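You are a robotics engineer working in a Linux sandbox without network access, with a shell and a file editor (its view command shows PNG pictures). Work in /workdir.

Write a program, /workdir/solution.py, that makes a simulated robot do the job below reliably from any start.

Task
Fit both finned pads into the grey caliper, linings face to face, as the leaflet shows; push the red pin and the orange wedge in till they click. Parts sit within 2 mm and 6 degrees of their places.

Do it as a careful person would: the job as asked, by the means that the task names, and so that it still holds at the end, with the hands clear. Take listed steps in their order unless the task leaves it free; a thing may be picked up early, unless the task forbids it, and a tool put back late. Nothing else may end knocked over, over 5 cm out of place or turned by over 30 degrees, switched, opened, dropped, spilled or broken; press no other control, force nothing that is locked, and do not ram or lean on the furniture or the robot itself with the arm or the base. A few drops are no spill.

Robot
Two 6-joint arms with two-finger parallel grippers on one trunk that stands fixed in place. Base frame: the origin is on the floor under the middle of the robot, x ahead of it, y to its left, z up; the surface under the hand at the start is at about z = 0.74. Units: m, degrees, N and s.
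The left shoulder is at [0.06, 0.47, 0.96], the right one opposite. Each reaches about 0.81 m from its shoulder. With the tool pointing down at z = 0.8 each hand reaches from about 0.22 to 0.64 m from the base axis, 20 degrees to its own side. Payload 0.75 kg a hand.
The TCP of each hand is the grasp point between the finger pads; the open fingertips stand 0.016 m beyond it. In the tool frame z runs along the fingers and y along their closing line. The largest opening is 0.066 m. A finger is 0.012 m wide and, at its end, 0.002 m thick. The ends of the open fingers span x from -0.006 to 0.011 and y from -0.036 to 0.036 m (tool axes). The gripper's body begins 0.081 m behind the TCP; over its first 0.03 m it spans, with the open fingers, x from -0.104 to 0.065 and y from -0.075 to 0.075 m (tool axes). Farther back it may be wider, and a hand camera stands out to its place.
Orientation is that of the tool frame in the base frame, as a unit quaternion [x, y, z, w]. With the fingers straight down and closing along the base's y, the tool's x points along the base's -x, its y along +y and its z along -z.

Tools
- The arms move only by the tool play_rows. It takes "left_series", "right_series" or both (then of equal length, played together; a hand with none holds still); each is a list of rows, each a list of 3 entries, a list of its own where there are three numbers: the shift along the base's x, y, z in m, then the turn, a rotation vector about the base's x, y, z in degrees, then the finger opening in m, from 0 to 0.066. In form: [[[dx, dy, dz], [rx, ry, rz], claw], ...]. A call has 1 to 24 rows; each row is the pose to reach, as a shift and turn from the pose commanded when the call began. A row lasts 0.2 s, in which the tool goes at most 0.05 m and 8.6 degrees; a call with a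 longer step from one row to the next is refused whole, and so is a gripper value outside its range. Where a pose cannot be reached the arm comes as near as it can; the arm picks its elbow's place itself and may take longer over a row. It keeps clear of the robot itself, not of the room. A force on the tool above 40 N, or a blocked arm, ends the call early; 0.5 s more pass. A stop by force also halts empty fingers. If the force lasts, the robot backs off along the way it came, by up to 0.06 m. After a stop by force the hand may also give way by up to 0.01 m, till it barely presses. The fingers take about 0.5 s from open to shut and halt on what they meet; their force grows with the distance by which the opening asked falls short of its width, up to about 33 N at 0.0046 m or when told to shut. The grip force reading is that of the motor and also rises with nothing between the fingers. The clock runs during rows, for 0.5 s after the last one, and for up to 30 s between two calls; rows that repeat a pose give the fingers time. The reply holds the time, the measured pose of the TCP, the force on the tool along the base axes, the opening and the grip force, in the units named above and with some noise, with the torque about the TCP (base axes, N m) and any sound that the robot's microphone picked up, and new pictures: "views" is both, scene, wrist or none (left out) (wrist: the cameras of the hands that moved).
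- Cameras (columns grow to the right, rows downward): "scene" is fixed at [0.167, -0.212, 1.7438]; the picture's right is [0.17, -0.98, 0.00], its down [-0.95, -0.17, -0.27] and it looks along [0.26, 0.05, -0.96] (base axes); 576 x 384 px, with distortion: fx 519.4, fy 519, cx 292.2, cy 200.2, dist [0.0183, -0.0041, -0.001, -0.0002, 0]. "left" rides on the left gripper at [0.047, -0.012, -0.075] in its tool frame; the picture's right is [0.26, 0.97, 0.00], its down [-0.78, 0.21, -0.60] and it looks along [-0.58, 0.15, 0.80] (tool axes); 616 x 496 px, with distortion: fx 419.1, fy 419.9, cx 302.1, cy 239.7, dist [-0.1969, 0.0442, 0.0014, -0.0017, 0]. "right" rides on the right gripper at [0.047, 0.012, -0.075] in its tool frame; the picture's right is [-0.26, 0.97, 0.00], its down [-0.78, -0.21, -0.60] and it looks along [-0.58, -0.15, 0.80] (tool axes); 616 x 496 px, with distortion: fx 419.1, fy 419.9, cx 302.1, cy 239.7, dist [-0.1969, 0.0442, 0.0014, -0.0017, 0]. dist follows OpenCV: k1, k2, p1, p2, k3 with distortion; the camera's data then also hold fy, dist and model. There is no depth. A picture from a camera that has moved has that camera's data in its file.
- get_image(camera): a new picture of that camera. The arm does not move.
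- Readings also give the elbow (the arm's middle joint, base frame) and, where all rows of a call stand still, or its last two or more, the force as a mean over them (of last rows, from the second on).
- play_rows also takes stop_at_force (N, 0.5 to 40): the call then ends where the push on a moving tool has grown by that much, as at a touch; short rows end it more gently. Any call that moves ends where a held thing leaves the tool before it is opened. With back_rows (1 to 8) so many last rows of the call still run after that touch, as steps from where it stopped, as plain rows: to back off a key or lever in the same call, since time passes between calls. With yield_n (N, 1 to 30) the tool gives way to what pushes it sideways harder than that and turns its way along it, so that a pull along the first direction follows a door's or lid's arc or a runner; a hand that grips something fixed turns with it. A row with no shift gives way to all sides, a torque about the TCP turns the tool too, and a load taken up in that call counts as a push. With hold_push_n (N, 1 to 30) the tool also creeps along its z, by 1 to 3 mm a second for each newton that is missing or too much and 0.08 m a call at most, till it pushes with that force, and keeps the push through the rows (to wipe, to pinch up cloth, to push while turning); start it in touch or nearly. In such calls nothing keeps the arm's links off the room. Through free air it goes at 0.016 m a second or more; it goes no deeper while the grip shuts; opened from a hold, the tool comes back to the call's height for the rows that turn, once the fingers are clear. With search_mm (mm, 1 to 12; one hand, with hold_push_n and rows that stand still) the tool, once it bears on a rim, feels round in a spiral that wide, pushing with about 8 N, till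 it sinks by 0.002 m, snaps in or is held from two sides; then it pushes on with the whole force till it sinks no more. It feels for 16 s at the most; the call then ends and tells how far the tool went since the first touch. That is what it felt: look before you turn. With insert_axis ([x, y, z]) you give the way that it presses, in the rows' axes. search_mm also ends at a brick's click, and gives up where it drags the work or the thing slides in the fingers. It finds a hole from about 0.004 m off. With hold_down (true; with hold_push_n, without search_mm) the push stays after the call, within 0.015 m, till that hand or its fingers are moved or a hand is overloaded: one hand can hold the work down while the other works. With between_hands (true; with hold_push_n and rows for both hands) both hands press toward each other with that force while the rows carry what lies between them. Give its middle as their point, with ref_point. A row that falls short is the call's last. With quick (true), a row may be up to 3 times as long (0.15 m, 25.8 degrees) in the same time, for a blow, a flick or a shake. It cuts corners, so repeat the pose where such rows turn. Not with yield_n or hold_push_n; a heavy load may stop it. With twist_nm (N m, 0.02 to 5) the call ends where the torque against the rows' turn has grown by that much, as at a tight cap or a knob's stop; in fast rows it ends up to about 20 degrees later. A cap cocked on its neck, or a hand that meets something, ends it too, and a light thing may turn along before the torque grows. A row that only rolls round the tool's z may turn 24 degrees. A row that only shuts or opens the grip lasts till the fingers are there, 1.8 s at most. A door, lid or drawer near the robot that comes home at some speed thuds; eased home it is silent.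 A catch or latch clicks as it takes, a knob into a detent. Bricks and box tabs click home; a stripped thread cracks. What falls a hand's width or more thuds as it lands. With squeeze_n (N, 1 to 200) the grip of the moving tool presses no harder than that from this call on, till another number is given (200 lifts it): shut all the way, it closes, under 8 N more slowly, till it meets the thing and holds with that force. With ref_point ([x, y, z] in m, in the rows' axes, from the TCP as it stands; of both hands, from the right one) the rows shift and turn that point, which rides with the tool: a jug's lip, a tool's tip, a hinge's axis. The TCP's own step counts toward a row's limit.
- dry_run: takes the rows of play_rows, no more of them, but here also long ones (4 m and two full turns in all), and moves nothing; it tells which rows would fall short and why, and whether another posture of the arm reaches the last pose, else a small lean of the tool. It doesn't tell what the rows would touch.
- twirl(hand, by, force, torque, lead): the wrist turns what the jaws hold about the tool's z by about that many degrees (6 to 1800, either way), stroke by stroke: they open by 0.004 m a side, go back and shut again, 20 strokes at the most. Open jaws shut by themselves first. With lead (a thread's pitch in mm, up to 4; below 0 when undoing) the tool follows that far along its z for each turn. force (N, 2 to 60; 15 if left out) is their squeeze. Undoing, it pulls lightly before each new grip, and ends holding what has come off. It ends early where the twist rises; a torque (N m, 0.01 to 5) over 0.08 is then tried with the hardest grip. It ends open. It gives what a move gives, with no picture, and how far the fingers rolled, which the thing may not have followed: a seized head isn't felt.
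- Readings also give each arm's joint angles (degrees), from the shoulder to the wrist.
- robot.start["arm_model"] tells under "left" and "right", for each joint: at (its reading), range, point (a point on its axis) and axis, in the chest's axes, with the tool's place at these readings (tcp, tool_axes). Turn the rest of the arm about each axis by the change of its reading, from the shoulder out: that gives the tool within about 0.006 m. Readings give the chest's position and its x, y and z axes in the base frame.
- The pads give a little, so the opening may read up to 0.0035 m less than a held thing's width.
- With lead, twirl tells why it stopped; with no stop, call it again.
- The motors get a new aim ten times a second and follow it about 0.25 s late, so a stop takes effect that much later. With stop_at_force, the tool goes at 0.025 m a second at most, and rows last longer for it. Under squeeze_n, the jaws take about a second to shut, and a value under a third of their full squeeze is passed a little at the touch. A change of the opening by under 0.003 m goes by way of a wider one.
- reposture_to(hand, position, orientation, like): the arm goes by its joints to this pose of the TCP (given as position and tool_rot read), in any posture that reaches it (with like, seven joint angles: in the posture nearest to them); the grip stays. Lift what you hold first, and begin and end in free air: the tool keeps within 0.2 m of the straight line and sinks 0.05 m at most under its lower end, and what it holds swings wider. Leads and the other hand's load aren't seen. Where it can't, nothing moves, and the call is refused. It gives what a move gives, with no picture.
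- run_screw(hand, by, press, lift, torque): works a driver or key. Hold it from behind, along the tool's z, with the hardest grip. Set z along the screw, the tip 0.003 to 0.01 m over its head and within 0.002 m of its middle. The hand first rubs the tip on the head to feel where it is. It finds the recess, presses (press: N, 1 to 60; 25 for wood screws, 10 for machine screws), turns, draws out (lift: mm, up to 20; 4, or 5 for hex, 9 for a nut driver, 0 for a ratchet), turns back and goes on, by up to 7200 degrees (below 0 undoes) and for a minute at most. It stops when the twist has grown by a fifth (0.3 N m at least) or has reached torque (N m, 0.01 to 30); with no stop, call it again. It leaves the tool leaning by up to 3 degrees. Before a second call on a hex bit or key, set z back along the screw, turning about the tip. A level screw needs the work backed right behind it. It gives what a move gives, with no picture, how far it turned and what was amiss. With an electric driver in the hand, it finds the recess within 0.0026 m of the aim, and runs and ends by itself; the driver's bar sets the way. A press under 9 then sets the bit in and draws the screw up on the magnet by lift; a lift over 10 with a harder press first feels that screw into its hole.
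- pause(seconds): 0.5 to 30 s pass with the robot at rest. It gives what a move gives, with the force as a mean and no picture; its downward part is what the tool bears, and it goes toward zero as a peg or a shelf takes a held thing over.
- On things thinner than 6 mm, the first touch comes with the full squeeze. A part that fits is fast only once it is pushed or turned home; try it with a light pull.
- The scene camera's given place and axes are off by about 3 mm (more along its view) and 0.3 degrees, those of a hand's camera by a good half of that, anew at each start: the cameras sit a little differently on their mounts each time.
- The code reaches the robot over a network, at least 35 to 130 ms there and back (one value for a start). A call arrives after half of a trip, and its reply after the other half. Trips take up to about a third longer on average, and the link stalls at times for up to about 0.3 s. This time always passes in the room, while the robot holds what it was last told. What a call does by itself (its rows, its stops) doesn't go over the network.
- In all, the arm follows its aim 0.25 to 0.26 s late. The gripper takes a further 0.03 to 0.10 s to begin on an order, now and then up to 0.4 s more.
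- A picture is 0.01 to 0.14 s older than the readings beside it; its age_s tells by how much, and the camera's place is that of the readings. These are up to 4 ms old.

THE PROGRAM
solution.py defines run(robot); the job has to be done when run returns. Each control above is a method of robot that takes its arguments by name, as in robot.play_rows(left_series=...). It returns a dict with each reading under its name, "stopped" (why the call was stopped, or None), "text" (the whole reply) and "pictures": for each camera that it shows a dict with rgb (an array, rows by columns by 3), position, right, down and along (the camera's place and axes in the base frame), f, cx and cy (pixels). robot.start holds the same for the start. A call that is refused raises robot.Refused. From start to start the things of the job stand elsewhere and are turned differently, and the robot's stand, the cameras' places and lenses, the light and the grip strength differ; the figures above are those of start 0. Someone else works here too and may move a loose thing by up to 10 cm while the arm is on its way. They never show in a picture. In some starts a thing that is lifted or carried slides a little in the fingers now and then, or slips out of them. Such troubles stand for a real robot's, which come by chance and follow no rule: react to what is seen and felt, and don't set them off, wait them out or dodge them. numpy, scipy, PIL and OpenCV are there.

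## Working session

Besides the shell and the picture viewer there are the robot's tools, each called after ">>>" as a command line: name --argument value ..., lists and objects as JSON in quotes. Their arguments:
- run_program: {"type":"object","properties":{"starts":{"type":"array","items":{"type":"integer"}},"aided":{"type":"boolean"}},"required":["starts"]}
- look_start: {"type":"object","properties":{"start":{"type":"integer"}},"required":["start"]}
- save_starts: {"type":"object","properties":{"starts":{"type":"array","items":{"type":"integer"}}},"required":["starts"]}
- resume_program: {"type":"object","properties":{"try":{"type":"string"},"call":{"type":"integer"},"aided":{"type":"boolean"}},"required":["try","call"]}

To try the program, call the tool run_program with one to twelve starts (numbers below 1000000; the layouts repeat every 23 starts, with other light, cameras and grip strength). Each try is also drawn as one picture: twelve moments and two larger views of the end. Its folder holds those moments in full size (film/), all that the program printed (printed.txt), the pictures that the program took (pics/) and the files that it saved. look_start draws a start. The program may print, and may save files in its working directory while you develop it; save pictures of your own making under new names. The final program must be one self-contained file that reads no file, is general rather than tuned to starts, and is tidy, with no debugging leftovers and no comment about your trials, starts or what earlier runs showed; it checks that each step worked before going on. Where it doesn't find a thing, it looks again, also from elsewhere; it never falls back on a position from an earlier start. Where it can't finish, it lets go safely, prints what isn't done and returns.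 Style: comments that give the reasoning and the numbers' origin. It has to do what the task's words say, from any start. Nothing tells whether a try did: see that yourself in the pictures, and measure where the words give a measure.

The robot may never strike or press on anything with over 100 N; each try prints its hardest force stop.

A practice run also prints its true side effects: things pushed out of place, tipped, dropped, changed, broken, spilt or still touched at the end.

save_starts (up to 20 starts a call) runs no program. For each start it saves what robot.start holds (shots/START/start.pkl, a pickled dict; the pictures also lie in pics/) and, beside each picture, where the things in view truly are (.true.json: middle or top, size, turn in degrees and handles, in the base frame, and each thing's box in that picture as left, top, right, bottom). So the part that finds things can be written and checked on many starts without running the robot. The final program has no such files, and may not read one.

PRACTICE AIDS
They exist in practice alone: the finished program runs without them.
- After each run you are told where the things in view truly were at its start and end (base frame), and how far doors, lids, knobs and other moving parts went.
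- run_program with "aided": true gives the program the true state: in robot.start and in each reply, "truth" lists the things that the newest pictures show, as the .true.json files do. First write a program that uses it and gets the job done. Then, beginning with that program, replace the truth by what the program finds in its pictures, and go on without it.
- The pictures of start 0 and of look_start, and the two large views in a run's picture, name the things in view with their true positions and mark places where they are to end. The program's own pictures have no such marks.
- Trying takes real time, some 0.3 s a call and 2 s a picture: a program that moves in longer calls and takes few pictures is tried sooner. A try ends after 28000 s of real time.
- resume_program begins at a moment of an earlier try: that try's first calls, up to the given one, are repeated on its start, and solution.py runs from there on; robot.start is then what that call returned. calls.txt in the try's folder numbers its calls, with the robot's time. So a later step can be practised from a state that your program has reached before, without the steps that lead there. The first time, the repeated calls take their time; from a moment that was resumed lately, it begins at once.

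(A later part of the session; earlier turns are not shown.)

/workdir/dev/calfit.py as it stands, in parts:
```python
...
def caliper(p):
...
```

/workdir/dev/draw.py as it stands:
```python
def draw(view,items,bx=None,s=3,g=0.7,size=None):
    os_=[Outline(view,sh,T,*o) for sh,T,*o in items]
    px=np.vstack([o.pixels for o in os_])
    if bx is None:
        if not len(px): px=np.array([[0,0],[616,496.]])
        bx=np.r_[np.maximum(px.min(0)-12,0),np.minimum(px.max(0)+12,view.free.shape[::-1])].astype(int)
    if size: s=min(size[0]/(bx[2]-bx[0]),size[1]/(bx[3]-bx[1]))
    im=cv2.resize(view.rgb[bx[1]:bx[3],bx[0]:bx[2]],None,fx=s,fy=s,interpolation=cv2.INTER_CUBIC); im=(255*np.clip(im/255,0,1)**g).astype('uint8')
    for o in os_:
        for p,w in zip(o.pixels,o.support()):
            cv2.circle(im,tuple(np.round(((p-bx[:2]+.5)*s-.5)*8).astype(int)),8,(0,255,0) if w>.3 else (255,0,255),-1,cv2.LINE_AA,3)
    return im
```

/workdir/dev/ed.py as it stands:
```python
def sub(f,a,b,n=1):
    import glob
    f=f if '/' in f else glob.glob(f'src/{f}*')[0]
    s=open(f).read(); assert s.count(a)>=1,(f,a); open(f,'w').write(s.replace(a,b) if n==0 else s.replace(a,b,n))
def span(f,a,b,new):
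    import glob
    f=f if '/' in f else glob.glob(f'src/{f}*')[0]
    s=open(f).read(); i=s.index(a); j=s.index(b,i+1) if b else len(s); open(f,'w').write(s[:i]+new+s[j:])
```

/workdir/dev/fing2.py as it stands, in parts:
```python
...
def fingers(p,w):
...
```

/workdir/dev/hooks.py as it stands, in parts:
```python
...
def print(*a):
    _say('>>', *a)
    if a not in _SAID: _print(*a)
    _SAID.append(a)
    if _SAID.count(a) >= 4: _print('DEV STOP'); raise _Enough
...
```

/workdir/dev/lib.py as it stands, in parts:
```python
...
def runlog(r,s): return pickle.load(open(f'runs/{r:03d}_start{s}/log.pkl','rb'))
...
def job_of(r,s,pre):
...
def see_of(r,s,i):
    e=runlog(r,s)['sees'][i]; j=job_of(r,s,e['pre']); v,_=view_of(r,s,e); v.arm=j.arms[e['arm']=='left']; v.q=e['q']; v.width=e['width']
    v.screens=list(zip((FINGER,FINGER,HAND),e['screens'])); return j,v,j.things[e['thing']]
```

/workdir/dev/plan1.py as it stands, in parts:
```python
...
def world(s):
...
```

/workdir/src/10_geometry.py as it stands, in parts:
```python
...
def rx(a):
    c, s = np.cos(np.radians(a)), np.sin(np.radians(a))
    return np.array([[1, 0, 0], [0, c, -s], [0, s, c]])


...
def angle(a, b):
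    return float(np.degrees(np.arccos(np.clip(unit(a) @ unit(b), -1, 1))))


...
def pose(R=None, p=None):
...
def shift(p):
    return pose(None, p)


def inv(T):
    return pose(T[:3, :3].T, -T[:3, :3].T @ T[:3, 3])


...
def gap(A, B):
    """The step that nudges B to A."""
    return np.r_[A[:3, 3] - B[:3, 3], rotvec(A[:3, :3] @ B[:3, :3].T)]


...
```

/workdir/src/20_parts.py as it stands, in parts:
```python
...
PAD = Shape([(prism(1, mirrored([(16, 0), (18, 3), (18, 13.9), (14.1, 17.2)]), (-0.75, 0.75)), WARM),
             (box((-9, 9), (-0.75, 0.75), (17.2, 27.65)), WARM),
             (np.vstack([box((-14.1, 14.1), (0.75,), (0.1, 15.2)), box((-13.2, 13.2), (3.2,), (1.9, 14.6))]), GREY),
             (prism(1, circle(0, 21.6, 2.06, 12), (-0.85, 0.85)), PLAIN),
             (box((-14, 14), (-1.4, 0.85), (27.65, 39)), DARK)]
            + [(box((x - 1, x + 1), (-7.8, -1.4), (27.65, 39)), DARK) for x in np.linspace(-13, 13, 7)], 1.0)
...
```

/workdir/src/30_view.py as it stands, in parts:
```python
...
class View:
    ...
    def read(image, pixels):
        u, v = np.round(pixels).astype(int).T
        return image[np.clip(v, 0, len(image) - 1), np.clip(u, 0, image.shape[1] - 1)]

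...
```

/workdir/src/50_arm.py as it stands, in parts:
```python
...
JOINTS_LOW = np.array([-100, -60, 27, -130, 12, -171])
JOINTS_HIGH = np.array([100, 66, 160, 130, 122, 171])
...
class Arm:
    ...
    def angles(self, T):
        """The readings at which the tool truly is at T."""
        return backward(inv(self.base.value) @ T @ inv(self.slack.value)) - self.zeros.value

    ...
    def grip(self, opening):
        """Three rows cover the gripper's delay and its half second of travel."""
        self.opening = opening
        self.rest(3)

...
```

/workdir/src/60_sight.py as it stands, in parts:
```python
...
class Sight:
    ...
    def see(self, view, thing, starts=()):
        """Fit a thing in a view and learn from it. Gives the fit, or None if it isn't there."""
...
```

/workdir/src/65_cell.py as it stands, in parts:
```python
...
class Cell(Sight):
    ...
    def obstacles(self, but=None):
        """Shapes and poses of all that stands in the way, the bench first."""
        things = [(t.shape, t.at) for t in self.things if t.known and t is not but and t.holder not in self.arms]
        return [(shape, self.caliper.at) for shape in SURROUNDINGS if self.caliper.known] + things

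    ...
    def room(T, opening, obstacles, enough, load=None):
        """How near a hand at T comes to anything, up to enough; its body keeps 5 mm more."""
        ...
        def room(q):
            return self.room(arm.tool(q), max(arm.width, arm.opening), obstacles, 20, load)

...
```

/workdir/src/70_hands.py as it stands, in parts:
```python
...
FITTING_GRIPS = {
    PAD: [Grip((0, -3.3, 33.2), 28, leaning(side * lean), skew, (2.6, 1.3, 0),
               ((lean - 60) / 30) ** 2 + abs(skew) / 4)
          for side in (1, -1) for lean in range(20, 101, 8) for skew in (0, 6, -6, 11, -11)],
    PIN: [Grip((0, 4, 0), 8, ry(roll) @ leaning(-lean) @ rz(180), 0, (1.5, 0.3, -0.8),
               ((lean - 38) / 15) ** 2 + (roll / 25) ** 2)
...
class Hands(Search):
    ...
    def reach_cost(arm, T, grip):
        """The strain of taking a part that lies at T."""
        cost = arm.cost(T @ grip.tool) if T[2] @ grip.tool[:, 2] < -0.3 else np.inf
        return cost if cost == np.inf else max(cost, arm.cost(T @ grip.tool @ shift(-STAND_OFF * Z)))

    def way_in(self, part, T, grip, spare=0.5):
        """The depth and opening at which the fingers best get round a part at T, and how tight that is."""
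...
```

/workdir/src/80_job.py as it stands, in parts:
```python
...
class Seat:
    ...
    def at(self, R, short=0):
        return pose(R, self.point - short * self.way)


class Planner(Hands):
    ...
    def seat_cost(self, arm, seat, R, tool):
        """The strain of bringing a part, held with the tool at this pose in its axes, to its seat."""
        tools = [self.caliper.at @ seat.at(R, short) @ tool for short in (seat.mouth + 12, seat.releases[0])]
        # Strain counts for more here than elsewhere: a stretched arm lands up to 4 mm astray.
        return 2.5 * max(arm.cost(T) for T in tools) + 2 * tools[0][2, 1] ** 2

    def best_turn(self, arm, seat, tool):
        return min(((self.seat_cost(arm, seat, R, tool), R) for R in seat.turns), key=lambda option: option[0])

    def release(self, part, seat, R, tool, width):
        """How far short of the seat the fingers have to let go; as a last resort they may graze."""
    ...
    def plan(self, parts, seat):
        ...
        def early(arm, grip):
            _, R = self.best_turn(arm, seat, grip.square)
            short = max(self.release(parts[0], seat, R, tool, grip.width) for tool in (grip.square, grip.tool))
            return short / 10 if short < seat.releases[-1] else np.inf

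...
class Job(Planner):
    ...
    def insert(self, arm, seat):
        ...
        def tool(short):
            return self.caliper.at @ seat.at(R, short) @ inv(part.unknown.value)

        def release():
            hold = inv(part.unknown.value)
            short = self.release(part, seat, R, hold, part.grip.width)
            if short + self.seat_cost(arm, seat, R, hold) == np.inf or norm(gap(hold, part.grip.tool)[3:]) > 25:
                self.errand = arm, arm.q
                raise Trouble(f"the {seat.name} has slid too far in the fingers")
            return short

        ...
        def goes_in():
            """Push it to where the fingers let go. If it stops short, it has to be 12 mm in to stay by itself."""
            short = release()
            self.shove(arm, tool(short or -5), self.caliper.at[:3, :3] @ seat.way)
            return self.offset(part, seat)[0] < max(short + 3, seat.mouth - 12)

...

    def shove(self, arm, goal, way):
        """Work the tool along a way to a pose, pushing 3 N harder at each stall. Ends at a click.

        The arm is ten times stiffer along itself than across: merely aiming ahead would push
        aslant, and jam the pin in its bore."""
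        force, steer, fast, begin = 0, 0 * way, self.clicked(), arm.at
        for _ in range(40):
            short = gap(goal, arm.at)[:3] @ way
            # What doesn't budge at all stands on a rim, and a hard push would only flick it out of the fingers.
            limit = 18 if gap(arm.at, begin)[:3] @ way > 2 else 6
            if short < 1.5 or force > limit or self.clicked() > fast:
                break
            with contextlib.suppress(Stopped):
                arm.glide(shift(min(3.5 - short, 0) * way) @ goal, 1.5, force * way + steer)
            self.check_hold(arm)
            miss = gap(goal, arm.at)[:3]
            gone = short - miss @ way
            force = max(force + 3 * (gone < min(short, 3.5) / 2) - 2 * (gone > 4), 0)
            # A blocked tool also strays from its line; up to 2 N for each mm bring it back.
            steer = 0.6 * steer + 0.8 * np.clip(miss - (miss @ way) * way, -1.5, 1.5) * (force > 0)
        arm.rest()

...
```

```bash
cd /workdir && cat > /tmp/e.py <<'E'
exec(open('dev/ed.py').read())
sub('80','''            self.shove(arm, tool(short or -5), self.caliper.at[:3, :3] @ seat.way)
''','''            self.shove(arm, tool(short or -5), self.caliper.at[:3, :3] @ seat.way, gently=7)
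''')
sub('80','''    def shove(self, arm, goal, way):
        """Work the tool along a way to a pose, pushing 3 N harder at each stall. Ends at a click.

        The arm is ten times stiffer along itself than across: merely aiming ahead would push
        aslant, and jam the pin in its bore."""
''','''    def shove(self, arm, goal, way, gently=0):
        """Work the tool along a way to a pose, pushing 3 N harder at each stall. Ends at a click.

        The arm is ten times stiffer along itself than across: merely aiming ahead would push
        aslant, and jam the pin in its bore. The first so many mm go gently: a part that stands
        on a rim gives by up to 4 mm, and a hard push would flick it out of the fingers."""
''')
sub('80','''            # What doesn't budge at all stands on a rim, and a hard push would only flick it out of the fingers.
            limit = 18 if gap(arm.at, begin)[:3] @ way > 2 else 6
''','''            limit = 18 if gap(arm.at, begin)[:3] @ way > gently else 6
''')
E
python3 /tmp/e.py
cat > dev/l17.py <<'E'
from lib import *
for r,s,i in [(49,316,65),(49,316,72)]:
    j,v,t=see_of(r,s,i); j.see(v,t); arm=t.holder; seat=j.seats[1]; hold=inv(t.unknown.value); R=seat.turns[0]
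    print('gap',gap(hold,t.grip.tool))
    for h in (t.grip.tool,hold):
        print(j.release(t,seat,R,h,28), j.seat_cost(arm,seat,R,h))
        print('  room',[round(float(min(j.room(j.caliper.at@seat.at(R,sh)@h,o,j.obstacles(t),2) for o in (28,36))),1) for sh in seat.releases])
        for sh in (38,4): print('  q',arm.angles(j.caliper.at@seat.at(R,sh)@h).round(1))
print(JOINTS_LOW,JOINTS_HIGH)
w=runlog(49,316)['extra']['worlds']
for e in w:
    if e['seat']==1:
        j=job_of(49,316,e['pre']); seat=j.seats[1]; p=j.things[e['parts'][0]]; o=[]
        for arm in j.arms:
            for g in FITTING_GRIPS[PAD]:
                c=j.best_turn(arm,seat,g.square)[0]; rc=j.reach_cost(arm,p.at,g)
                if c<np.inf: o.append((round(g.cost+c+min(rc,99),1),arm.name,round(angle(g.tool[:3,2],-Z)),round(g.cost,1),round(c,1),round(rc,1)))
        print(*[tuple(map(str,x)) for x in sorted(o)[:4]+sorted(o,key=lambda x:x[3]+x[4])[:2]],sep='\n'); print()
E
python3 dev/l17.py; sed -n '/^def allowed/,/^$/p' src/*.py; sed -n '/def strain/,/def _aim/p' src/50*
```

```text
gap [ 0.1  -0.39 -0.46 -0.04 -0.14 -0.62]
7 0.06690158249761777
  room [-1.5, 0.8, 0.9, 0.9, 0.9]
  q [ 40.8  54.9  71.6 114.8  54.8  46.7]
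  q [ 40.8  59.5  69.8 116.6  55.9  43.6]
inf 0.16581752982820408
  room [-2.0, -0.4, -0.4, -0.5, -0.5]
  q [ 41.   54.8  72.1 115.8  54.4  46.2]
  q [ 41.   59.3  70.3 117.6  55.5  43.1]
gap [ 0.07  1.03  0.45 -0.6   0.18 -0.58]
7 0.07211978961644268
  room [-1.5, 0.8, 0.8, 0.9, 1.0]
  q [ 40.8  54.9  71.7 114.9  54.8  46.6]
  q [ 40.8  59.4  69.9 116.7  55.9  43.5]
16 0.2498733466291434
  room [-1.0, 0.1, 0.1, 0.1, 0.1]
  q [ 40.8  54.7  72.6 116.4  55.   45.2]
  q [ 40.8  59.3  70.7 118.2  56.1  42.1]
[-100  -60   27 -130   12 -171] [100  66 160 130 122 171]
('0.0', 'right', '60', '0.0', '0.0', '0.0')
('0.1', 'right', '52', '0.1', '0.0', '0.0')
('0.1', 'right', '68', '0.1', '0.0', '0.0')
('0.3', 'right', '76', '0.3', '0.0', '0.0')
('0.0', 'right', '60', '0.0', '0.0', '0.0')
('99.0', 'left', '60', '0.0', '0.0', 'inf')

('1.9', 'right', '84', '0.6', '0.1', '1.2')
('2.3', 'right', '84', '2.1', '0.1', '0.1')
('3.5', 'right', '84', '3.4', '0.1', '0.0')
('3.5', 'right', '92', '1.1', '2.4', '0.0')
('99.0', 'right', '60', '0.0', '0.0', 'inf')
('99.0', 'left', '60', '0.0', '0.0', 'inf')

def allowed(q, grace=0.01):
    """Whether a posture lies within the joints' ranges and off the beam across the robot's front."""
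    if np.abs(q - np.clip(q, JOINTS_LOW, JOINTS_HIGH)).max() > grace:
        return False
    beyond = np.maximum(place(forward(q), BALLS)[:, ::2] - BEAM, 0)
    return np.all(np.hypot(*beyond.T) > RADII - grace)

    def strain(self, q):
        """How awkward a posture is: near a straight elbow or wrist, the end of a joint or an earlier failure."""
        low, high = np.array([-90, -50, 58, -115, 25, -160]), np.array([90, 60, 150, 115, 108, 160])
        failures = sum(max(2 - norm(q - failed) / 8, 0) for failed in self.failed)
        return norm((q - np.clip(q, low, high)) / 10) ** 2 + failures

    def cost(self, T):
        q = self.solve(T)
        return np.inf if q is None else self.strain(q)

    def _play(self, commands, **options):
        """Send joint commands as rows of at most 50 mm and 8.6 degrees, under half a turn to a call."""
        commands = [c for a, b in zip([self.command] + commands, commands) for c in between(a, b, 45, 8)]
        while commands:
            batch, commands = commands[:21], commands[21:]
            steps = [gap(forward(c), forward(self.command)) for c in batch]
            rows = [[(s[:3] / 1000).tolist(), s[3:].tolist(), self.opening / 1000] for s in steps]
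            try:
                reply = self.robot.play_rows(**{self.name + "_series": rows}, **options)
            except self.robot.Refused as refusal:
                raise Trouble(f"a move of the {self.name} arm was refused: {refusal}")
            self._note(reply)
            self.command = batch[-1]
            if reply["stopped"] or "out of reach" in reply["text"]:
                self.assign(self._aim(self.q, 0))
                raise Stopped(str(reply["stopped"] or f"the {self.name} arm fell short").split(";")[0])
        return reply

    def assign(self, command):
        """Rows count from a command that no reading shows; a move to a given pose makes it known."""
        T = shift(self.shoulder) @ forward(command)
        try:
            reply = self.robot.reposture_to(hand=self.name, position=(T[:3, 3] / 1000).tolist(),
                                            orientation=Rotation.from_matrix(T[:3, :3]).as_quat().tolist())
            self._note(reply)
            self.command = self.q if reply["stopped"] else command
        except self.robot.Refused:
            self.command = self.q  # off by no more than the lag, which the next moves correct

    def _aim(self, q, way):
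```

```bash
cd /workdir && sed -n '/def obstacles/,/def load\|def clear\|def travel/p' src/65* | head -50; sed -n '/^SURROUNDINGS/,/^$/p;/^HAND/,/^$/p' src/*.py; grep -n -B6 "^SURROUNDINGS" src/*.py | cut -c1-160; cat >> dev/l17.py <<'E'
j,v,t=see_of(49,316,65); seat=j.seats[1]; T=j.caliper.at@seat.at(seat.turns[0],10)@t.grip.tool
for k,o in enumerate(j.obstacles(t)): print(k,o[0].low,o[0].high,round(j.room(T,36,[o],30),1))
e=w[[x['seat'] for x in w].index(1)]; j=job_of(49,316,e['pre']); p=j.things[e['parts'][0]]; seat=j.seats[1]; arm=j.arms[0]
for g in FITTING_GRIPS[PAD][:55:5]:
    print(round(angle(g.tool[:3,2],-Z)),arm.name,np.round([j.best_turn(arm,seat,g.square)[0],j.reach_cost(arm,p.at,g),j.way_in(p,p.at,g)[1],j.release(p,seat,seat.turns[0],g.tool,28)],1))
E
python3 dev/l17.py | tail -22
```

```text
    def obstacles(self, but=None):
        """Shapes and poses of all that stands in the way, the bench first."""
        things = [(t.shape, t.at) for t in self.things if t.known and t is not but and t.holder not in self.arms]
        return [(shape, self.caliper.at) for shape in SURROUNDINGS if self.caliper.known] + things

    def load(self, arm):
SURROUNDINGS = [Shape([(box((-260, 600), (-900, 900), (-40, 0)), PLAIN)], 200),
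                Shape([(box((21, 45), (9, 27), (85, 112.5)), PLAIN)], 2.5),
                Shape([(box((-200, 400), (-900, -275), (0, 32)), PLAIN),
                       (box((-200, 400), (-900, -430), (0, 80)), PLAIN),
                       (box((-5, 400), (-900, -300), (0, 80)), PLAIN),
                       (box((-160, 400), (315, 900), (0, 50)), PLAIN),
                       (box((40, 400), (310, 900), (0, 170)), PLAIN)], 100)]

HAND = Shape([(box((-31, 31), (-75, 75), (-111, -70)), PLAIN), (box((31, 65), (-25, 25), (-111, -66)), PLAIN),
              (box((-32, 32), (-32, 32), (-160, -111)), PLAIN), (box((-104, -31), (-27, 27), (-145, -88)), PLAIN),
              (box((-45, 45), (-45, 45), (-240, -160)), PLAIN)], 10)

src/20_parts.py-72-
src/20_parts.py-73-# The leaflet's card leans back; origin in the middle of its foot.
src/20_parts.py-74-LEAFLET = Shape([(prism(1, [(0, 0), (186, 265), (193, 265), (193, 0)], (-210, 210)), BRIGHT)], 15)
src/20_parts.py-75-
src/20_parts.py-76-# In the caliper's axes, what only has to be kept clear of: the bench, the caliper's bleed nipple
src/20_parts.py-77-# and hose fitting, and the room that the neighbouring jobs take up on both sides.
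src/20_parts.py:78:SURROUNDINGS = [Shape([(box((-260, 600), (-900, 900), (-40, 0)), PLAIN)], 200),

0 [-260. -900.  -40.] [600. 900.   0.] 17.4
1 [21.  9. 85.] [ 45.   27.  112.5] 0.9
2 [-200. -900.    0.] [400. 900. 170.] 30
3 [-65.  -35.    1.5] [ 65.   35.  101.5] 3.5
4 [   0. -210.    0.] [193. 210. 265.] 30
5 [-64.7 -54.7   1.3] [64.7 54.7 28.6] 1.9
6 [-39.8 -54.7   1.3] [39.8 54.7 24.2] 30
7 [-18.   -7.8   0. ] [18.   3.2 39. ] 4.5
8 [-3.83  0.   -3.83] [ 3.83 50.    3.83] 30
9 [-18.   -2.5   0. ] [18.   2.5 54.4] 1.0
20 right [inf  0. inf  7.]
28 right [inf  0. inf  7.]
36 right [8.1 0.  inf 7. ]
44 right [ 0.9  0.   inf 10. ]
52 right [ 0.  0. inf 10.]
60 right [ 0.  0. inf 13.]
68 right [ 0.  0. inf 10.]
76 right [0.  0.  1.3 7. ]
84 right [0.1 0.  0.  7. ]
92 right [2.4 0.  0.1 inf]
100 right [inf  0. inf inf]
```

```bash
cd /workdir && cat dev/plan5.py; nproc; (for k in "0 8" "8 16" "16 23"; do timeout 280 python3 dev/plan5.py $k > "/tmp/p5a_${k// /_}.txt" 2>&1 & done; wait)
cat > /tmp/e.py <<'E'
exec(open('dev/ed.py').read())
sub('80','''            _, R = self.best_turn(arm, seat, grip.square)
            short = max(self.release(parts[0], seat, R, tool, grip.width) for tool in (grip.square, grip.tool))
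''','''            """The cost of letting go early; the hand must have room even if the part swings by 2 degrees."""
            _, R = self.best_turn(arm, seat, grip.square)
            swung = [pose(rx(a), grip.point) @ shift(-grip.point) @ grip.tool for a in (-2, 2)]
            short = max(self.release(parts[0], seat, R, tool, grip.width) for tool in (grip.square, *swung))
''')
E
python3 /tmp/e.py; (for k in "0 8" "8 16" "16 23"; do timeout 280 python3 dev/plan5.py $k > "/tmp/p5b_${k// /_}.txt" 2>&1 & done; wait); for x in a b; do cat /tmp/p5${x}_0_8.txt /tmp/p5${x}_8_16.txt /tmp/p5${x}_16_23.txt > /tmp/p5$x.all; done; wc -l /tmp/p5?.all; cut -c1-200 /tmp/p5a.all; echo; cut -c1-200 /tmp/p5b.all
```

```text
# the 23 layouts with random arm errors
import plan1
from plan1 import *
w0=plan1.world
def world(s):
    j=w0(s%23); d=np.random.default_rng(s)
    for a in j.arms: a.zeros.value=d.normal(0,[.4,.2,.25,2.2,1.7,2.5]); a.base.value=shift(d.normal(0,[6,4,1]))@a.base.value
    j.leaflet.put(nudged(j.leaflet.at,d.normal(0,[4,10,0,0,0,1])),1,1)
    for p in j.pads: p.put(nudged(p.at,d.normal(0,[1,1,.2,0,0,1])),1,1)
    return j
plan1.world=world
if __name__=='__main__':
    import multiprocessing as mp
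    for r in mp.Pool(2).imap(job,range(*map(int,sys.argv[1:]))): print(r,flush=True)
2
  23 /tmp/p5a.all
  23 /tmp/p5b.all
  46 total
 0 [500. -70.] l28/68(3.0 2.7)s0.4 | r28/52/6(0.0 1.3) | . | r28/42 | 26s
 1 [450.  80.] l28/60 | r28/60(0.2 0.2) | . | r28/50 | 4s
 2 [450. -20.] l28/52(0.0 0.1) | r28/68/6(1.7 0.0) | r8/40/-12(0.0 1.0) | r28/42(0.5 0.0) | 4s
 3 [450. -70.] l28/61/11(0.1 1.1) | l40/76(0.0 0.3)>r28/60 | . | r28/42 | 21s
 4 [450.  30.] l28/68(0.4 0.0) | r28/86(0.0 1.7)>r28/52 | . | r28/34s0.2 | 28s
 5 [450. -70.] l28/60 | l28/96(0.2 0.0)>r28/60 | . | r28/34(0.0 0.6) | 22s
 6 [450.  80.] l28/60 | l40/76(0.0 0.3)>r28/60 | . | r28/50>r28/58(0.0 1.5) | 29s
 7 [450. -70.] l28/60 | r28/60 | . | r28/42 | 3s
 8 [450.  30.] l28/44 | r28/76(1.4 0.8) | . | r28/42 | 6s
 9 [450.  80.] l36/76(0.0 0.2)>l28/44 | r28/60(2.1 0.0) | r8/40/-12(0.1 1.0) | r28/50(1.3 0.0) | 43s
10 [ 500. -120.] r28/46>FLIP>r28/76 | DRAGr[-107.    0.] r28/60(0.0 0.4) | . | r28/42 | 28s
11 [500.  80.] l28/44 | r28/68s0.7 | r8/45(0.0 0.9)s0.1 | l28/27/6(0.0 0.5) | 5s
12 [450. -20.] l28/60 | l36/76>r28/60 | . | r28/42 | 25s
13 [500.  80.] l28/68(0.1 1.6) | l28/76>r28/68s0.1 | r8/47/-23(0.0 0.9)s0.2 | l28/30/16(2.6 0.0) | 19s
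14 [450. -20.] l28/60 | r28/86>r28/60 | . | r28/26 | 15s
15 [450. -20.] r28/76>l28/44 | r28/96(0.0 0.5)>r28/60 | . | r28/42 | 22s
16 [ 500. -120.] r28/46(1.1 0.0)>FLIP>r28/52(0.0 1.0) | r28/60(0.0 4.1) | r8/45(0.0 0.9) | r28/42 | 25s
17 [450.  80.] l28/52(1.1 0.4) | r28/84 | r8/45(0.0 0.9) | r28/50s0.1 | 6s
18 [ 450. -120.] r28/76>l28/68s0.1 | r36/76(0.0 0.4)>r28/60 | . | r28/42 | 35s
19 [450.  80.] l28/68 | l40/76(0.0 0.3)>r28/60 | r8/47/-11(0.0 0.7) | r28/50(0.3 0.0) | 12s
20 [ 450. -120.] l28/68s0.4 | r28/60 | r8/31(0.0 1.2) | r28/26 | 5s
21 [450.  80.] l28/44 | r28/52(0.2 0.0) | r8/40/-12(0.3 1.0) | r28/50/-6(1.1 0.5)s0.1 | 5s
22 [500. 130.] l28/44(0.2 0.0) | l28/106/-8(0.0 2.0)>r28/76>r28/76>r28/76>r28/76> | r8/45(0.0 0.9)s1.0 | l28/26 | 31s

 0 [500. -70.] l28/68(3.0 2.7)s0.4 | r28/52/6(0.0 1.3) | . | r28/42 | 60s
 1 [450.  80.] l28/60 | r28/60(0.2 0.2) | . | r28/50 | 4s
 2 [450. -20.] l28/52(0.0 0.1) | r28/68/6(1.7 0.0) | r8/40/-12(0.0 1.0) | r28/42(0.5 0.0) | 5s
 3 [450. -70.] l28/61/11(0.1 1.1) | l40/76(0.0 0.3)>r28/60 | . | r28/42 | 26s
 4 [450.  30.] l28/68(0.4 0.0) | r28/86(0.0 1.7)>r28/52 | . | r28/34s0.2 | 33s
 5 [450. -70.] l28/60 | l28/96(0.2 0.0)>r28/60 | . | r28/34(0.0 0.6) | 21s
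 6 [450.  80.] l28/60 | l40/76(0.0 0.3)>r28/60 | . | r28/50>r28/58(0.0 1.5) | 37s
 7 [450. -70.] l28/60 | r28/60 | . | r28/42 | 5s
 8 [450.  30.] l28/44 | r28/76(1.4 0.8) | . | r28/42 | 6s
 9 [450.  80.] l36/76(0.0 0.2)>l28/44 | r28/60(2.1 0.0) | r8/40/-12(0.1 1.0) | r28/50(1.3 0.0) | 46s
10 [ 500. -120.] r28/46>FLIP>r28/76 | DRAGr[-107.    0.] r28/60(0.0 0.4) | . | r28/42 | 32s
11 [500.  80.] l28/44 | r28/60s2.3 | r8/45(0.0 0.9)s0.1 | l28/27/6(0.0 0.5) | 6s
12 [450. -20.] l28/60 | l36/76>r28/60 | . | r28/42 | 29s
13 [500.  80.] l28/68(0.1 1.6) | l28/76>r28/68s0.1 | r8/47/-23(0.0 0.9)s0.2 | l28/30/16(2.6 0.0) | 24s
14 [450. -20.] l28/60 | r28/86>r28/60 | . | r28/26 | 26s
15 [450. -20.] r28/76>l28/44 | r28/96(0.0 0.5)>r28/60 | . | r28/42 | 34s
16 [ 500. -120.] r28/46(1.1 0.0)>FLIP>r28/52(0.0 1.0) | r28/60(0.0 4.1) | r8/45(0.0 0.9) | r28/42 | 26s
17 [450.  80.] l28/52(1.1 0.4) | r28/84 | r8/45(0.0 0.9) | r28/50s0.1 | 5s
18 [ 450. -120.] r28/76>l28/68s0.1 | r36/76(0.0 0.4)>r28/60 | . | r28/42 | 57s
19 [450.  80.] l28/68 | l40/76(0.0 0.3)>r28/60 | r8/47/-11(0.0 0.7) | r28/50(0.3 0.0) | 15s
20 [ 450. -120.] l28/68s0.4 | r28/60 | r8/31(0.0 1.2) | r28/26 | 5s
21 [450.  80.] l28/44 | r28/52(0.2 0.0) | r8/40/-12(0.3 1.0) | r28/50/-6(1.1 0.5)s0.1 | 5s
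22 [500. 130.] l28/44(0.2 0.0) | l28/106/-8(0.0 2.0)>r28/76>r28/76>r28/76>r28/76> | r8/45(0.0 0.9)s1.0 | l28/26 | 40s
```

```bash
cd /workdir; cat dev/plan1.py; cat > dev/l22.py <<'E'
from plan5 import *
for s in range(22,22+23*40,23):
    j=world(s); seat=j.seats[1]; o=[]
    for arm in j.arms:
        for g in FITTING_GRIPS[PAD][::5]:
            c,R=j.best_turn(arm,seat,g.square)
            if c<np.inf:
                sw=[pose(rx(a), g.point) @ shift(-g.point) @ g.tool for a in (0,-2, 2)]
                o.append('%s%.0f c%.1f %s'%(arm.name[0],angle(g.tool[:3,2],-Z)*np.sign(g.tool[1,2]),c,'/'.join('%.0f'%j.release(j.pads[0],seat,R,t,28) for t in sw)))
    print(s,' | '.join(o))
E
timeout 400 python3 dev/l22.py
```

```text
from lib import *
class R: start=log(1)[0]['d']
def truth(s):
    th={}
    for f in glob.glob(f'shots/{s}/pics/*.true.json'):
        for t in json.load(open(f))['things']: th[(t['name'],tuple(t['centre']))]=t
    return list(th.values())
def world(s):
    j=Job(R); T=truth(s); g=lambda n:[t for t in T if t['name']==n]; c=lambda t:1000*np.array(t['centre'])
    p=c(g('chain box')[0])+[125,310,0] if g('chain box') else c(g('bar end stopper')[0])+[100,-362,0] if g('bar end stopper') else c(g('pad board')[0])+[50,-135,0]
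    j.caliper.put(shift([p[0],p[1],740]),1,1)
    for th,n in((j.pad_board,'pad board'),(j.pin_board,'pin board')):
        t=g(n)[0]; th.put(pose(rz(t['yaw']+90),[*c(t)[:2],740]),1,1)
    t=(g('brake leaflet') or [dict(centre={11:[.715,.1,0],16:[.71,-.11,0]}.get(s,[.69,-.03,0]),yaw=-90)])[0]
    j.leaflet.put(pose(rz(t['yaw']+90),[*c(t)[:2],740])@shift([-96.5,0,0]),1,1)
    j.pin.put(j.pin_board.at@shift([-35,-21.3,26]),1,1); j.wedge.put(j.pin_board.at@shift([35,0,12]),1,1)
    for pad,t in zip(j.pads,g('finned pad')):
        M=pose(rz(t['yaw']+90)@rx(t['tilt']),c(t))@shift(-PAD.middle); M[2,3]+=max(0,740-place(M,PAD.corners)[:,2].min()); pad.put(M,1,1)
    return j
def lean(g): return angle(g.tool[:3,2],-Z)
def job(s):
    j=world(s); o='%2d %s '%(s,j.caliper.at[:2,3]); loose=list(j.pads); t0=time.time()
    for seat,things in zip(j.seats,(loose,loose,[j.pin],[j.wedge])):
        try:
            for _ in range(5):
                p=j.plan(things,seat)
                if not p:
                    p=j.plan_slide([t for t in things if t.middle[2]<762])
                    if not p: raise Trouble('nodrag')
                    p[0].put(shift(p[3])@p[0].at,1,1); o+='DRAG%s%s '%(p[1].name[0],p[3][:2].round()); continue
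                th,arm,g,T=p; o+='%s%.0f/%.0f/%.0f(%.1f %.1f)'%(arm.name[0],g.width,lean(g),90-angle(g.tool[:3,2],X),j.reach_cost(arm,th.at,g),j.way_in(th,th.at,g)[1]); o+='' if T is not None else 's%.1f'%j.best_turn(arm,seat,g.square)[0]
                if T is None: break
                tl=round(90-heading(T[2,1:])); fl=dict(WAYS_DOWN[th.shape])[tl] if abs(tl) in (22,50) else None; T=T if fl is None else shift([*place(T,th.shape.middle)[:2],740])@stances(th.shape,[fl],[heading(T[:,0])])[0]; th.put(T,1,1); o+='>FLIP>' if fl else '>'
        except Trouble as e: o+='FAIL '+str(e)[:20]; th=things[0]
        th.put(j.caliper.at@seat.at(seat.turns[0]),1,1,j.caliper); things.remove(th); o+=' | '
    return (o+'%.0fs'%(time.time()-t0)).replace('s0.0','').replace('(0.0 0.0)','').replace('/-0','').replace('/0','').replace('r8/38(0.0 1.1)','.')
if __name__=='__main__':
    import multiprocessing as mp
    for r in mp.Pool(2).imap(job,[int(a) for a in sys.argv[1:]] or range(23)): print(r,flush=True)
22 l20 c0.0 10/10/10 | l28 c0.0 10/10/10 | l36 c0.0 10/10/10 | l44 c0.0 10/10/10 | l52 c0.0 10/10/10 | l60 c0.0 13/13/13 | l68 c0.0 13/13/13 | l76 c0.0 13/13/16 | l84 c0.0 inf/16/inf | l92 c0.0 inf/inf/inf | l100 c0.0 inf/inf/inf
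45 l20 c0.0 10/10/10 | l28 c0.0 10/10/10 | l36 c0.0 10/10/10 | l44 c0.0 10/10/10 | l52 c0.0 10/10/10 | l60 c0.0 13/13/13 | l68 c0.0 13/13/13 | l76 c0.0 13/13/16 | l84 c0.0 inf/16/inf | l92 c0.0 inf/inf/inf | l100 c0.0 inf/inf/inf
68 l20 c0.0 10/10/10 | l28 c0.0 10/10/10 | l36 c0.0 10/10/10 | l44 c0.0 10/10/10 | l52 c0.0 10/10/10 | l60 c0.0 13/13/13 | l68 c0.0 13/13/13 | l76 c0.0 13/13/16 | l84 c0.0 inf/16/inf | l92 c0.0 inf/inf/inf | l100 c0.0 inf/inf/inf
91 l20 c0.0 10/10/10 | l28 c0.0 10/10/10 | l36 c0.0 10/10/10 | l44 c0.0 10/10/10 | l52 c0.0 10/10/10 | l60 c0.0 13/13/13 | l68 c0.0 13/13/13 | l76 c0.0 13/13/16 | l84 c0.0 inf/16/inf | l92 c0.0 inf/inf/inf | l100 c0.0 inf/inf/inf
114 l20 c0.0 10/10/10 | l28 c0.0 10/10/10 | l36 c0.0 10/10/10 | l44 c0.0 10/10/10 | l52 c0.0 10/10/10 | l60 c0.0 13/13/13 | l68 c0.0 13/13/13 | l76 c0.0 13/13/16 | l84 c0.0 inf/16/inf | l92 c0.0 inf/inf/inf | l100 c0.0 inf/inf/inf
137 l20 c0.0 10/10/10 | l28 c0.0 10/10/10 | l36 c0.0 10/10/10 | l44 c0.0 10/10/10 | l52 c0.0 10/10/10 | l60 c0.0 13/13/13 | l68 c0.0 13/13/13 | l76 c0.0 13/13/16 | l84 c0.0 inf/16/inf | l92 c0.0 inf/inf/inf | l100 c0.0 inf/inf/inf
160 l20 c0.0 10/10/10 | l28 c0.0 10/10/10 | l36 c0.0 10/10/10 | l44 c0.0 10/10/10 | l52 c0.0 10/10/10 | l60 c0.0 13/13/13 | l68 c0.0 13/13/13 | l76 c0.0 13/13/16 | l84 c0.0 inf/16/inf | l92 c0.0 inf/inf/inf | l100 c0.0 inf/inf/inf
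183 l20 c0.0 10/10/10 | l28 c0.0 10/10/10 | l36 c0.0 10/10/10 | l44 c0.0 10/10/10 | l52 c0.0 10/10/10 | l60 c0.0 13/13/13 | l68 c0.0 13/13/13 | l76 c0.0 13/13/16 | l84 c0.0 inf/16/inf | l92 c0.0 inf/inf/inf | l100 c0.0 inf/inf/inf
206 l20 c0.0 10/10/10 | l28 c0.0 10/10/10 | l36 c0.0 10/10/10 | l44 c0.0 10/10/10 | l52 c0.0 10/10/10 | l60 c0.0 13/13/13 | l68 c0.0 13/13/13 | l76 c0.0 13/13/16 | l84 c0.0 inf/16/inf | l92 c0.0 inf/inf/inf | l100 c0.0 inf/inf/inf
229 l20 c0.0 10/10/10 | l28 c0.0 10/10/10 | l36 c0.0 10/10/10 | l44 c0.0 10/10/10 | l52 c0.0 10/10/10 | l60 c0.0 13/13/13 | l68 c0.0 13/13/13 | l76 c0.0 13/13/16 | l84 c0.0 inf/16/inf | l92 c0.0 inf/inf/inf | l100 c0.0 inf/inf/inf
252 l20 c0.0 10/10/10 | l28 c0.0 10/10/10 | l36 c0.0 10/10/10 | l44 c0.0 10/10/10 | l52 c0.0 10/10/10 | l60 c0.0 13/13/13 | l68 c0.0 13/13/13 | l76 c0.0 13/13/16 | l84 c0.0 inf/16/inf | l92 c0.0 inf/inf/inf | l100 c0.0 inf/inf/inf
275 l20 c0.0 10/10/10 | l28 c0.0 10/10/10 | l36 c0.0 10/10/10 | l44 c0.0 10/10/10 | l52 c0.0 10/10/10 | l60 c0.0 13/13/13 | l68 c0.0 13/13/13 | l76 c0.0 13/13/16 | l84 c0.0 inf/16/inf | l92 c0.0 inf/inf/inf | l100 c0.0 inf/inf/inf
298 l20 c0.0 10/10/10 | l28 c0.0 10/10/10 | l36 c0.0 10/10/10 | l44 c0.0 10/10/10 | l52 c0.0 10/10/10 | l60 c0.0 13/13/13 | l68 c0.0 13/13/13 | l76 c0.0 13/13/16 | l84 c0.0 inf/16/inf | l92 c0.0 inf/inf/inf | l100 c0.0 inf/inf/inf
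321 l20 c0.0 10/10/10 | l28 c0.0 10/10/10 | l36 c0.0 10/10/10 | l44 c0.0 10/10/10 | l52 c0.0 10/10/10 | l60 c0.0 13/13/13 | l68 c0.0 13/13/13 | l76 c0.0 13/13/16 | l84 c0.0 inf/16/inf | l92 c0.0 inf/inf/inf | l100 c0.0 inf/inf/inf
344 l20 c0.0 10/10/10 | l28 c0.0 10/10/10 | l36 c0.0 10/10/10 | l44 c0.0 10/10/10 | l52 c0.0 10/10/10 | l60 c0.0 13/13/13 | l68 c0.0 13/13/13 | l76 c0.0 13/13/16 | l84 c0.0 inf/16/inf | l92 c0.0 inf/inf/inf | l100 c0.0 inf/inf/inf
367 l20 c0.0 10/10/10 | l28 c0.0 10/10/10 | l36 c0.0 10/10/10 | l44 c0.0 10/10/10 | l52 c0.0 10/10/10 | l60 c0.0 13/13/13 | l68 c0.0 13/13/13 | l76 c0.0 13/13/16 | l84 c0.0 inf/16/inf | l92 c0.0 inf/inf/inf | l100 c0.0 inf/inf/inf
390 l20 c0.0 10/10/10 | l28 c0.0 10/10/10 | l36 c0.0 10/10/10 | l44 c0.0 10/10/10 | l52 c0.0 10/10/10 | l60 c0.0 13/13/13 | l68 c0.0 13/13/13 | l76 c0.0 13/13/16 | l84 c0.0 inf/16/inf | l92 c0.0 inf/inf/inf | l100 c0.0 inf/inf/inf
413 l20 c0.0 10/10/10 | l28 c0.0 10/10/10 | l36 c0.0 10/10/10 | l44 c0.0 10/10/10 | l52 c0.0 10/10/10 | l60 c0.0 13/13/13 | l68 c0.0 13/13/13 | l76 c0.0 13/13/16 | l84 c0.0 inf/16/inf | l92 c0.0 inf/inf/inf | l100 c0.0 inf/inf/inf
436 l20 c0.0 10/10/10 | l28 c0.0 10/10/10 | l36 c0.0 10/10/10 | l44 c0.0 10/10/10 | l52 c0.0 10/10/10 | l60 c0.0 13/13/13 | l68 c0.0 13/13/13 | l76 c0.0 13/13/16 | l84 c0.0 inf/16/inf | l92 c0.0 inf/inf/inf | l100 c0.0 inf/inf/inf
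459 l20 c0.0 10/10/10 | l28 c0.0 10/10/10 | l36 c0.0 10/10/10 | l44 c0.0 10/10/10 | l52 c0.0 10/10/10 | l60 c0.0 13/13/13 | l68 c0.0 13/13/13 | l76 c0.0 13/13/16 | l84 c0.0 inf/16/inf | l92 c0.0 inf/inf/inf | l100 c0.0 inf/inf/inf
482 l20 c0.0 10/10/10 | l28 c0.0 10/10/10 | l36 c0.0 10/10/10 | l44 c0.0 10/10/10 | l52 c0.0 10/10/10 | l60 c0.0 13/13/13 | l68 c0.0 13/13/13 | l76 c0.0 13/13/16 | l84 c0.0 inf/16/inf | l92 c0.0 inf/inf/inf | l100 c0.0 inf/inf/inf
505 l20 c0.0 10/10/10 | l28 c0.0 10/10/10 | l36 c0.0 10/10/10 | l44 c0.0 10/10/10 | l52 c0.0 10/10/10 | l60 c0.0 13/13/13 | l68 c0.0 13/13/13 | l76 c0.0 13/13/16 | l84 c0.0 inf/16/inf | l92 c0.0 inf/inf/inf | l100 c0.0 inf/inf/inf
528 l20 c0.0 10/10/10 | l28 c0.0 10/10/10 | l36 c0.0 10/10/10 | l44 c0.0 10/10/10 | l52 c0.0 10/10/10 | l60 c0.0 13/13/13 | l68 c0.0 13/13/13 | l76 c0.0 13/13/16 | l84 c0.0 inf/16/inf | l92 c0.0 inf/inf/inf | l100 c0.0 inf/inf/inf
551 l20 c0.0 10/10/10 | l28 c0.0 10/10/10 | l36 c0.0 10/10/10 | l44 c0.0 10/10/10 | l52 c0.0 10/10/10 | l60 c0.0 13/13/13 | l68 c0.0 13/13/13 | l76 c0.0 13/13/16 | l84 c0.0 inf/16/inf | l92 c0.0 inf/inf/inf | l100 c0.0 inf/inf/inf
574 l20 c0.0 10/10/10 | l28 c0.0 10/10/10 | l36 c0.0 10/10/10 | l44 c0.0 10/10/10 | l52 c0.0 10/10/10 | l60 c0.0 13/13/13 | l68 c0.0 13/13/13 | l76 c0.0 13/13/16 | l84 c0.0 inf/16/inf | l92 c0.0 inf/inf/inf | l100 c0.0 inf/inf/inf
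597 l20 c0.0 10/10/10 | l28 c0.0 10/10/10 | l36 c0.0 10/10/10 | l44 c0.0 10/10/10 | l52 c0.0 10/10/10 | l60 c0.0 13/13/13 | l68 c0.0 13/13/13 | l76 c0.0 13/13/16 | l84 c0.0 inf/16/inf | l92 c0.0 inf/inf/inf | l100 c0.0 inf/inf/inf
620 l20 c0.0 10/10/10 | l28 c0.0 10/10/10 | l36 c0.0 10/10/10 | l44 c0.0 10/10/10 | l52 c0.0 10/10/10 | l60 c0.0 13/13/13 | l68 c0.0 13/13/13 | l76 c0.0 13/13/16 | l84 c0.0 inf/16/inf | l92 c0.0 inf/inf/inf | l100 c0.0 inf/inf/inf
643 l20 c0.0 10/10/10 | l28 c0.0 10/10/10 | l36 c0.0 10/10/10 | l44 c0.0 10/10/10 | l52 c0.0 10/10/10 | l60 c0.0 13/13/13 | l68 c0.0 13/13/13 | l76 c0.0 13/13/16 | l84 c0.0 inf/16/inf | l92 c0.0 inf/inf/inf | l100 c0.0 inf/inf/inf
666 l20 c0.0 10/10/10 | l28 c0.0 10/10/10 | l36 c0.0 10/10/10 | l44 c0.0 10/10/10 | l52 c0.0 10/10/10 | l60 c0.0 13/13/13 | l68 c0.0 13/13/13 | l76 c0.0 13/13/16 | l84 c0.0 inf/16/inf | l92 c0.0 inf/inf/inf | l100 c0.0 inf/inf/inf
689 l20 c0.0 10/10/10 | l28 c0.0 10/10/10 | l36 c0.0 10/10/10 | l44 c0.0 10/10/10 | l52 c0.0 10/10/10 | l60 c0.0 13/13/13 | l68 c0.0 13/13/13 | l76 c0.0 13/13/16 | l84 c0.0 inf/16/inf | l92 c0.0 inf/inf/inf | l100 c0.0 inf/inf/inf
712 l20 c0.0 10/10/10 | l28 c0.0 10/10/10 | l36 c0.0 10/10/10 | l44 c0.0 10/10/10 | l52 c0.0 10/10/10 | l60 c0.0 13/13/13 | l68 c0.0 13/13/13 | l76 c0.0 13/13/16 | l84 c0.0 inf/16/inf | l92 c0.0 inf/inf/inf | l100 c0.0 inf/inf/inf
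735 l20 c0.0 10/10/10 | l28 c0.0 10/10/10 | l36 c0.0 10/10/10 | l44 c0.0 10/10/10 | l52 c0.0 10/10/10 | l60 c0.0 13/13/13 | l68 c0.0 13/13/13 | l76 c0.0 13/13/16 | l84 c0.0 inf/16/inf | l92 c0.0 inf/inf/inf | l100 c0.0 inf/inf/inf
758 l20 c0.0 10/10/10 | l28 c0.0 10/10/10 | l36 c0.0 10/10/10 | l44 c0.0 10/10/10 | l52 c0.0 10/10/10 | l60 c0.0 13/13/13 | l68 c0.0 13/13/13 | l76 c0.0 13/13/16 | l84 c0.0 inf/16/inf | l92 c0.0 inf/inf/inf | l100 c0.0 inf/inf/inf
781 l20 c0.0 10/10/10 | l28 c0.0 10/10/10 | l36 c0.0 10/10/10 | l44 c0.0 10/10/10 | l52 c0.0 10/10/10 | l60 c0.0 13/13/13 | l68 c0.0 13/13/13 | l76 c0.0 13/13/16 | l84 c0.0 inf/16/inf | l92 c0.0 inf/inf/inf | l100 c0.0 inf/inf/inf
804 l20 c0.0 10/10/10 | l28 c0.0 10/10/10 | l36 c0.0 10/10/10 | l44 c0.0 10/10/10 | l52 c0.0 10/10/10 | l60 c0.0 13/13/13 | l68 c0.0 13/13/13 | l76 c0.0 13/13/16 | l84 c0.0 inf/16/inf | l92 c0.0 inf/inf/inf | l100 c0.0 inf/inf/inf
827 l20 c0.0 10/10/10 | l28 c0.0 10/10/10 | l36 c0.0 10/10/10 | l44 c0.0 10/10/10 | l52 c0.0 10/10/10 | l60 c0.0 13/13/13 | l68 c0.0 13/13/13 | l76 c0.0 13/13/16 | l84 c0.0 inf/16/inf | l92 c0.0 inf/inf/inf | l100 c0.0 inf/inf/inf
850 l20 c0.0 10/10/10 | l28 c0.0 10/10/10 | l36 c0.0 10/10/10 | l44 c0.0 10/10/10 | l52 c0.0 10/10/10 | l60 c0.0 13/13/13 | l68 c0.0 13/13/13 | l76 c0.0 13/13/16 | l84 c0.0 inf/16/inf | l92 c0.0 inf/inf/inf | l100 c0.0 inf/inf/inf
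873 l20 c0.0 10/10/10 | l28 c0.0 10/10/10 | l36 c0.0 10/10/10 | l44 c0.0 10/10/10 | l52 c0.0 10/10/10 | l60 c0.0 13/13/13 | l68 c0.0 13/13/13 | l76 c0.0 13/13/16 | l84 c0.0 inf/16/inf | l92 c0.0 inf/inf/inf | l100 c0.0 inf/inf/inf
896 l20 c0.0 10/10/10 | l28 c0.0 10/10/10 | l36 c0.0 10/10/10 | l44 c0.0 10/10/10 | l52 c0.0 10/10/10 | l60 c0.0 13/13/13 | l68 c0.0 13/13/13 | l76 c0.0 13/13/16 | l84 c0.0 inf/16/inf | l92 c0.0 inf/inf/inf | l100 c0.0 inf/inf/inf
919 l20 c0.0 10/10/10 | l28 c0.0 10/10/10 | l36 c0.0 10/10/10 | l44 c0.0 10/10/10 | l52 c0.0 10/10/10 | l60 c0.0 13/13/13 | l68 c0.0 13/13/13 | l76 c0.0 13/13/16 | l84 c0.0 inf/16/inf | l92 c0.0 inf/inf/inf | l100 c0.0 inf/inf/inf
```

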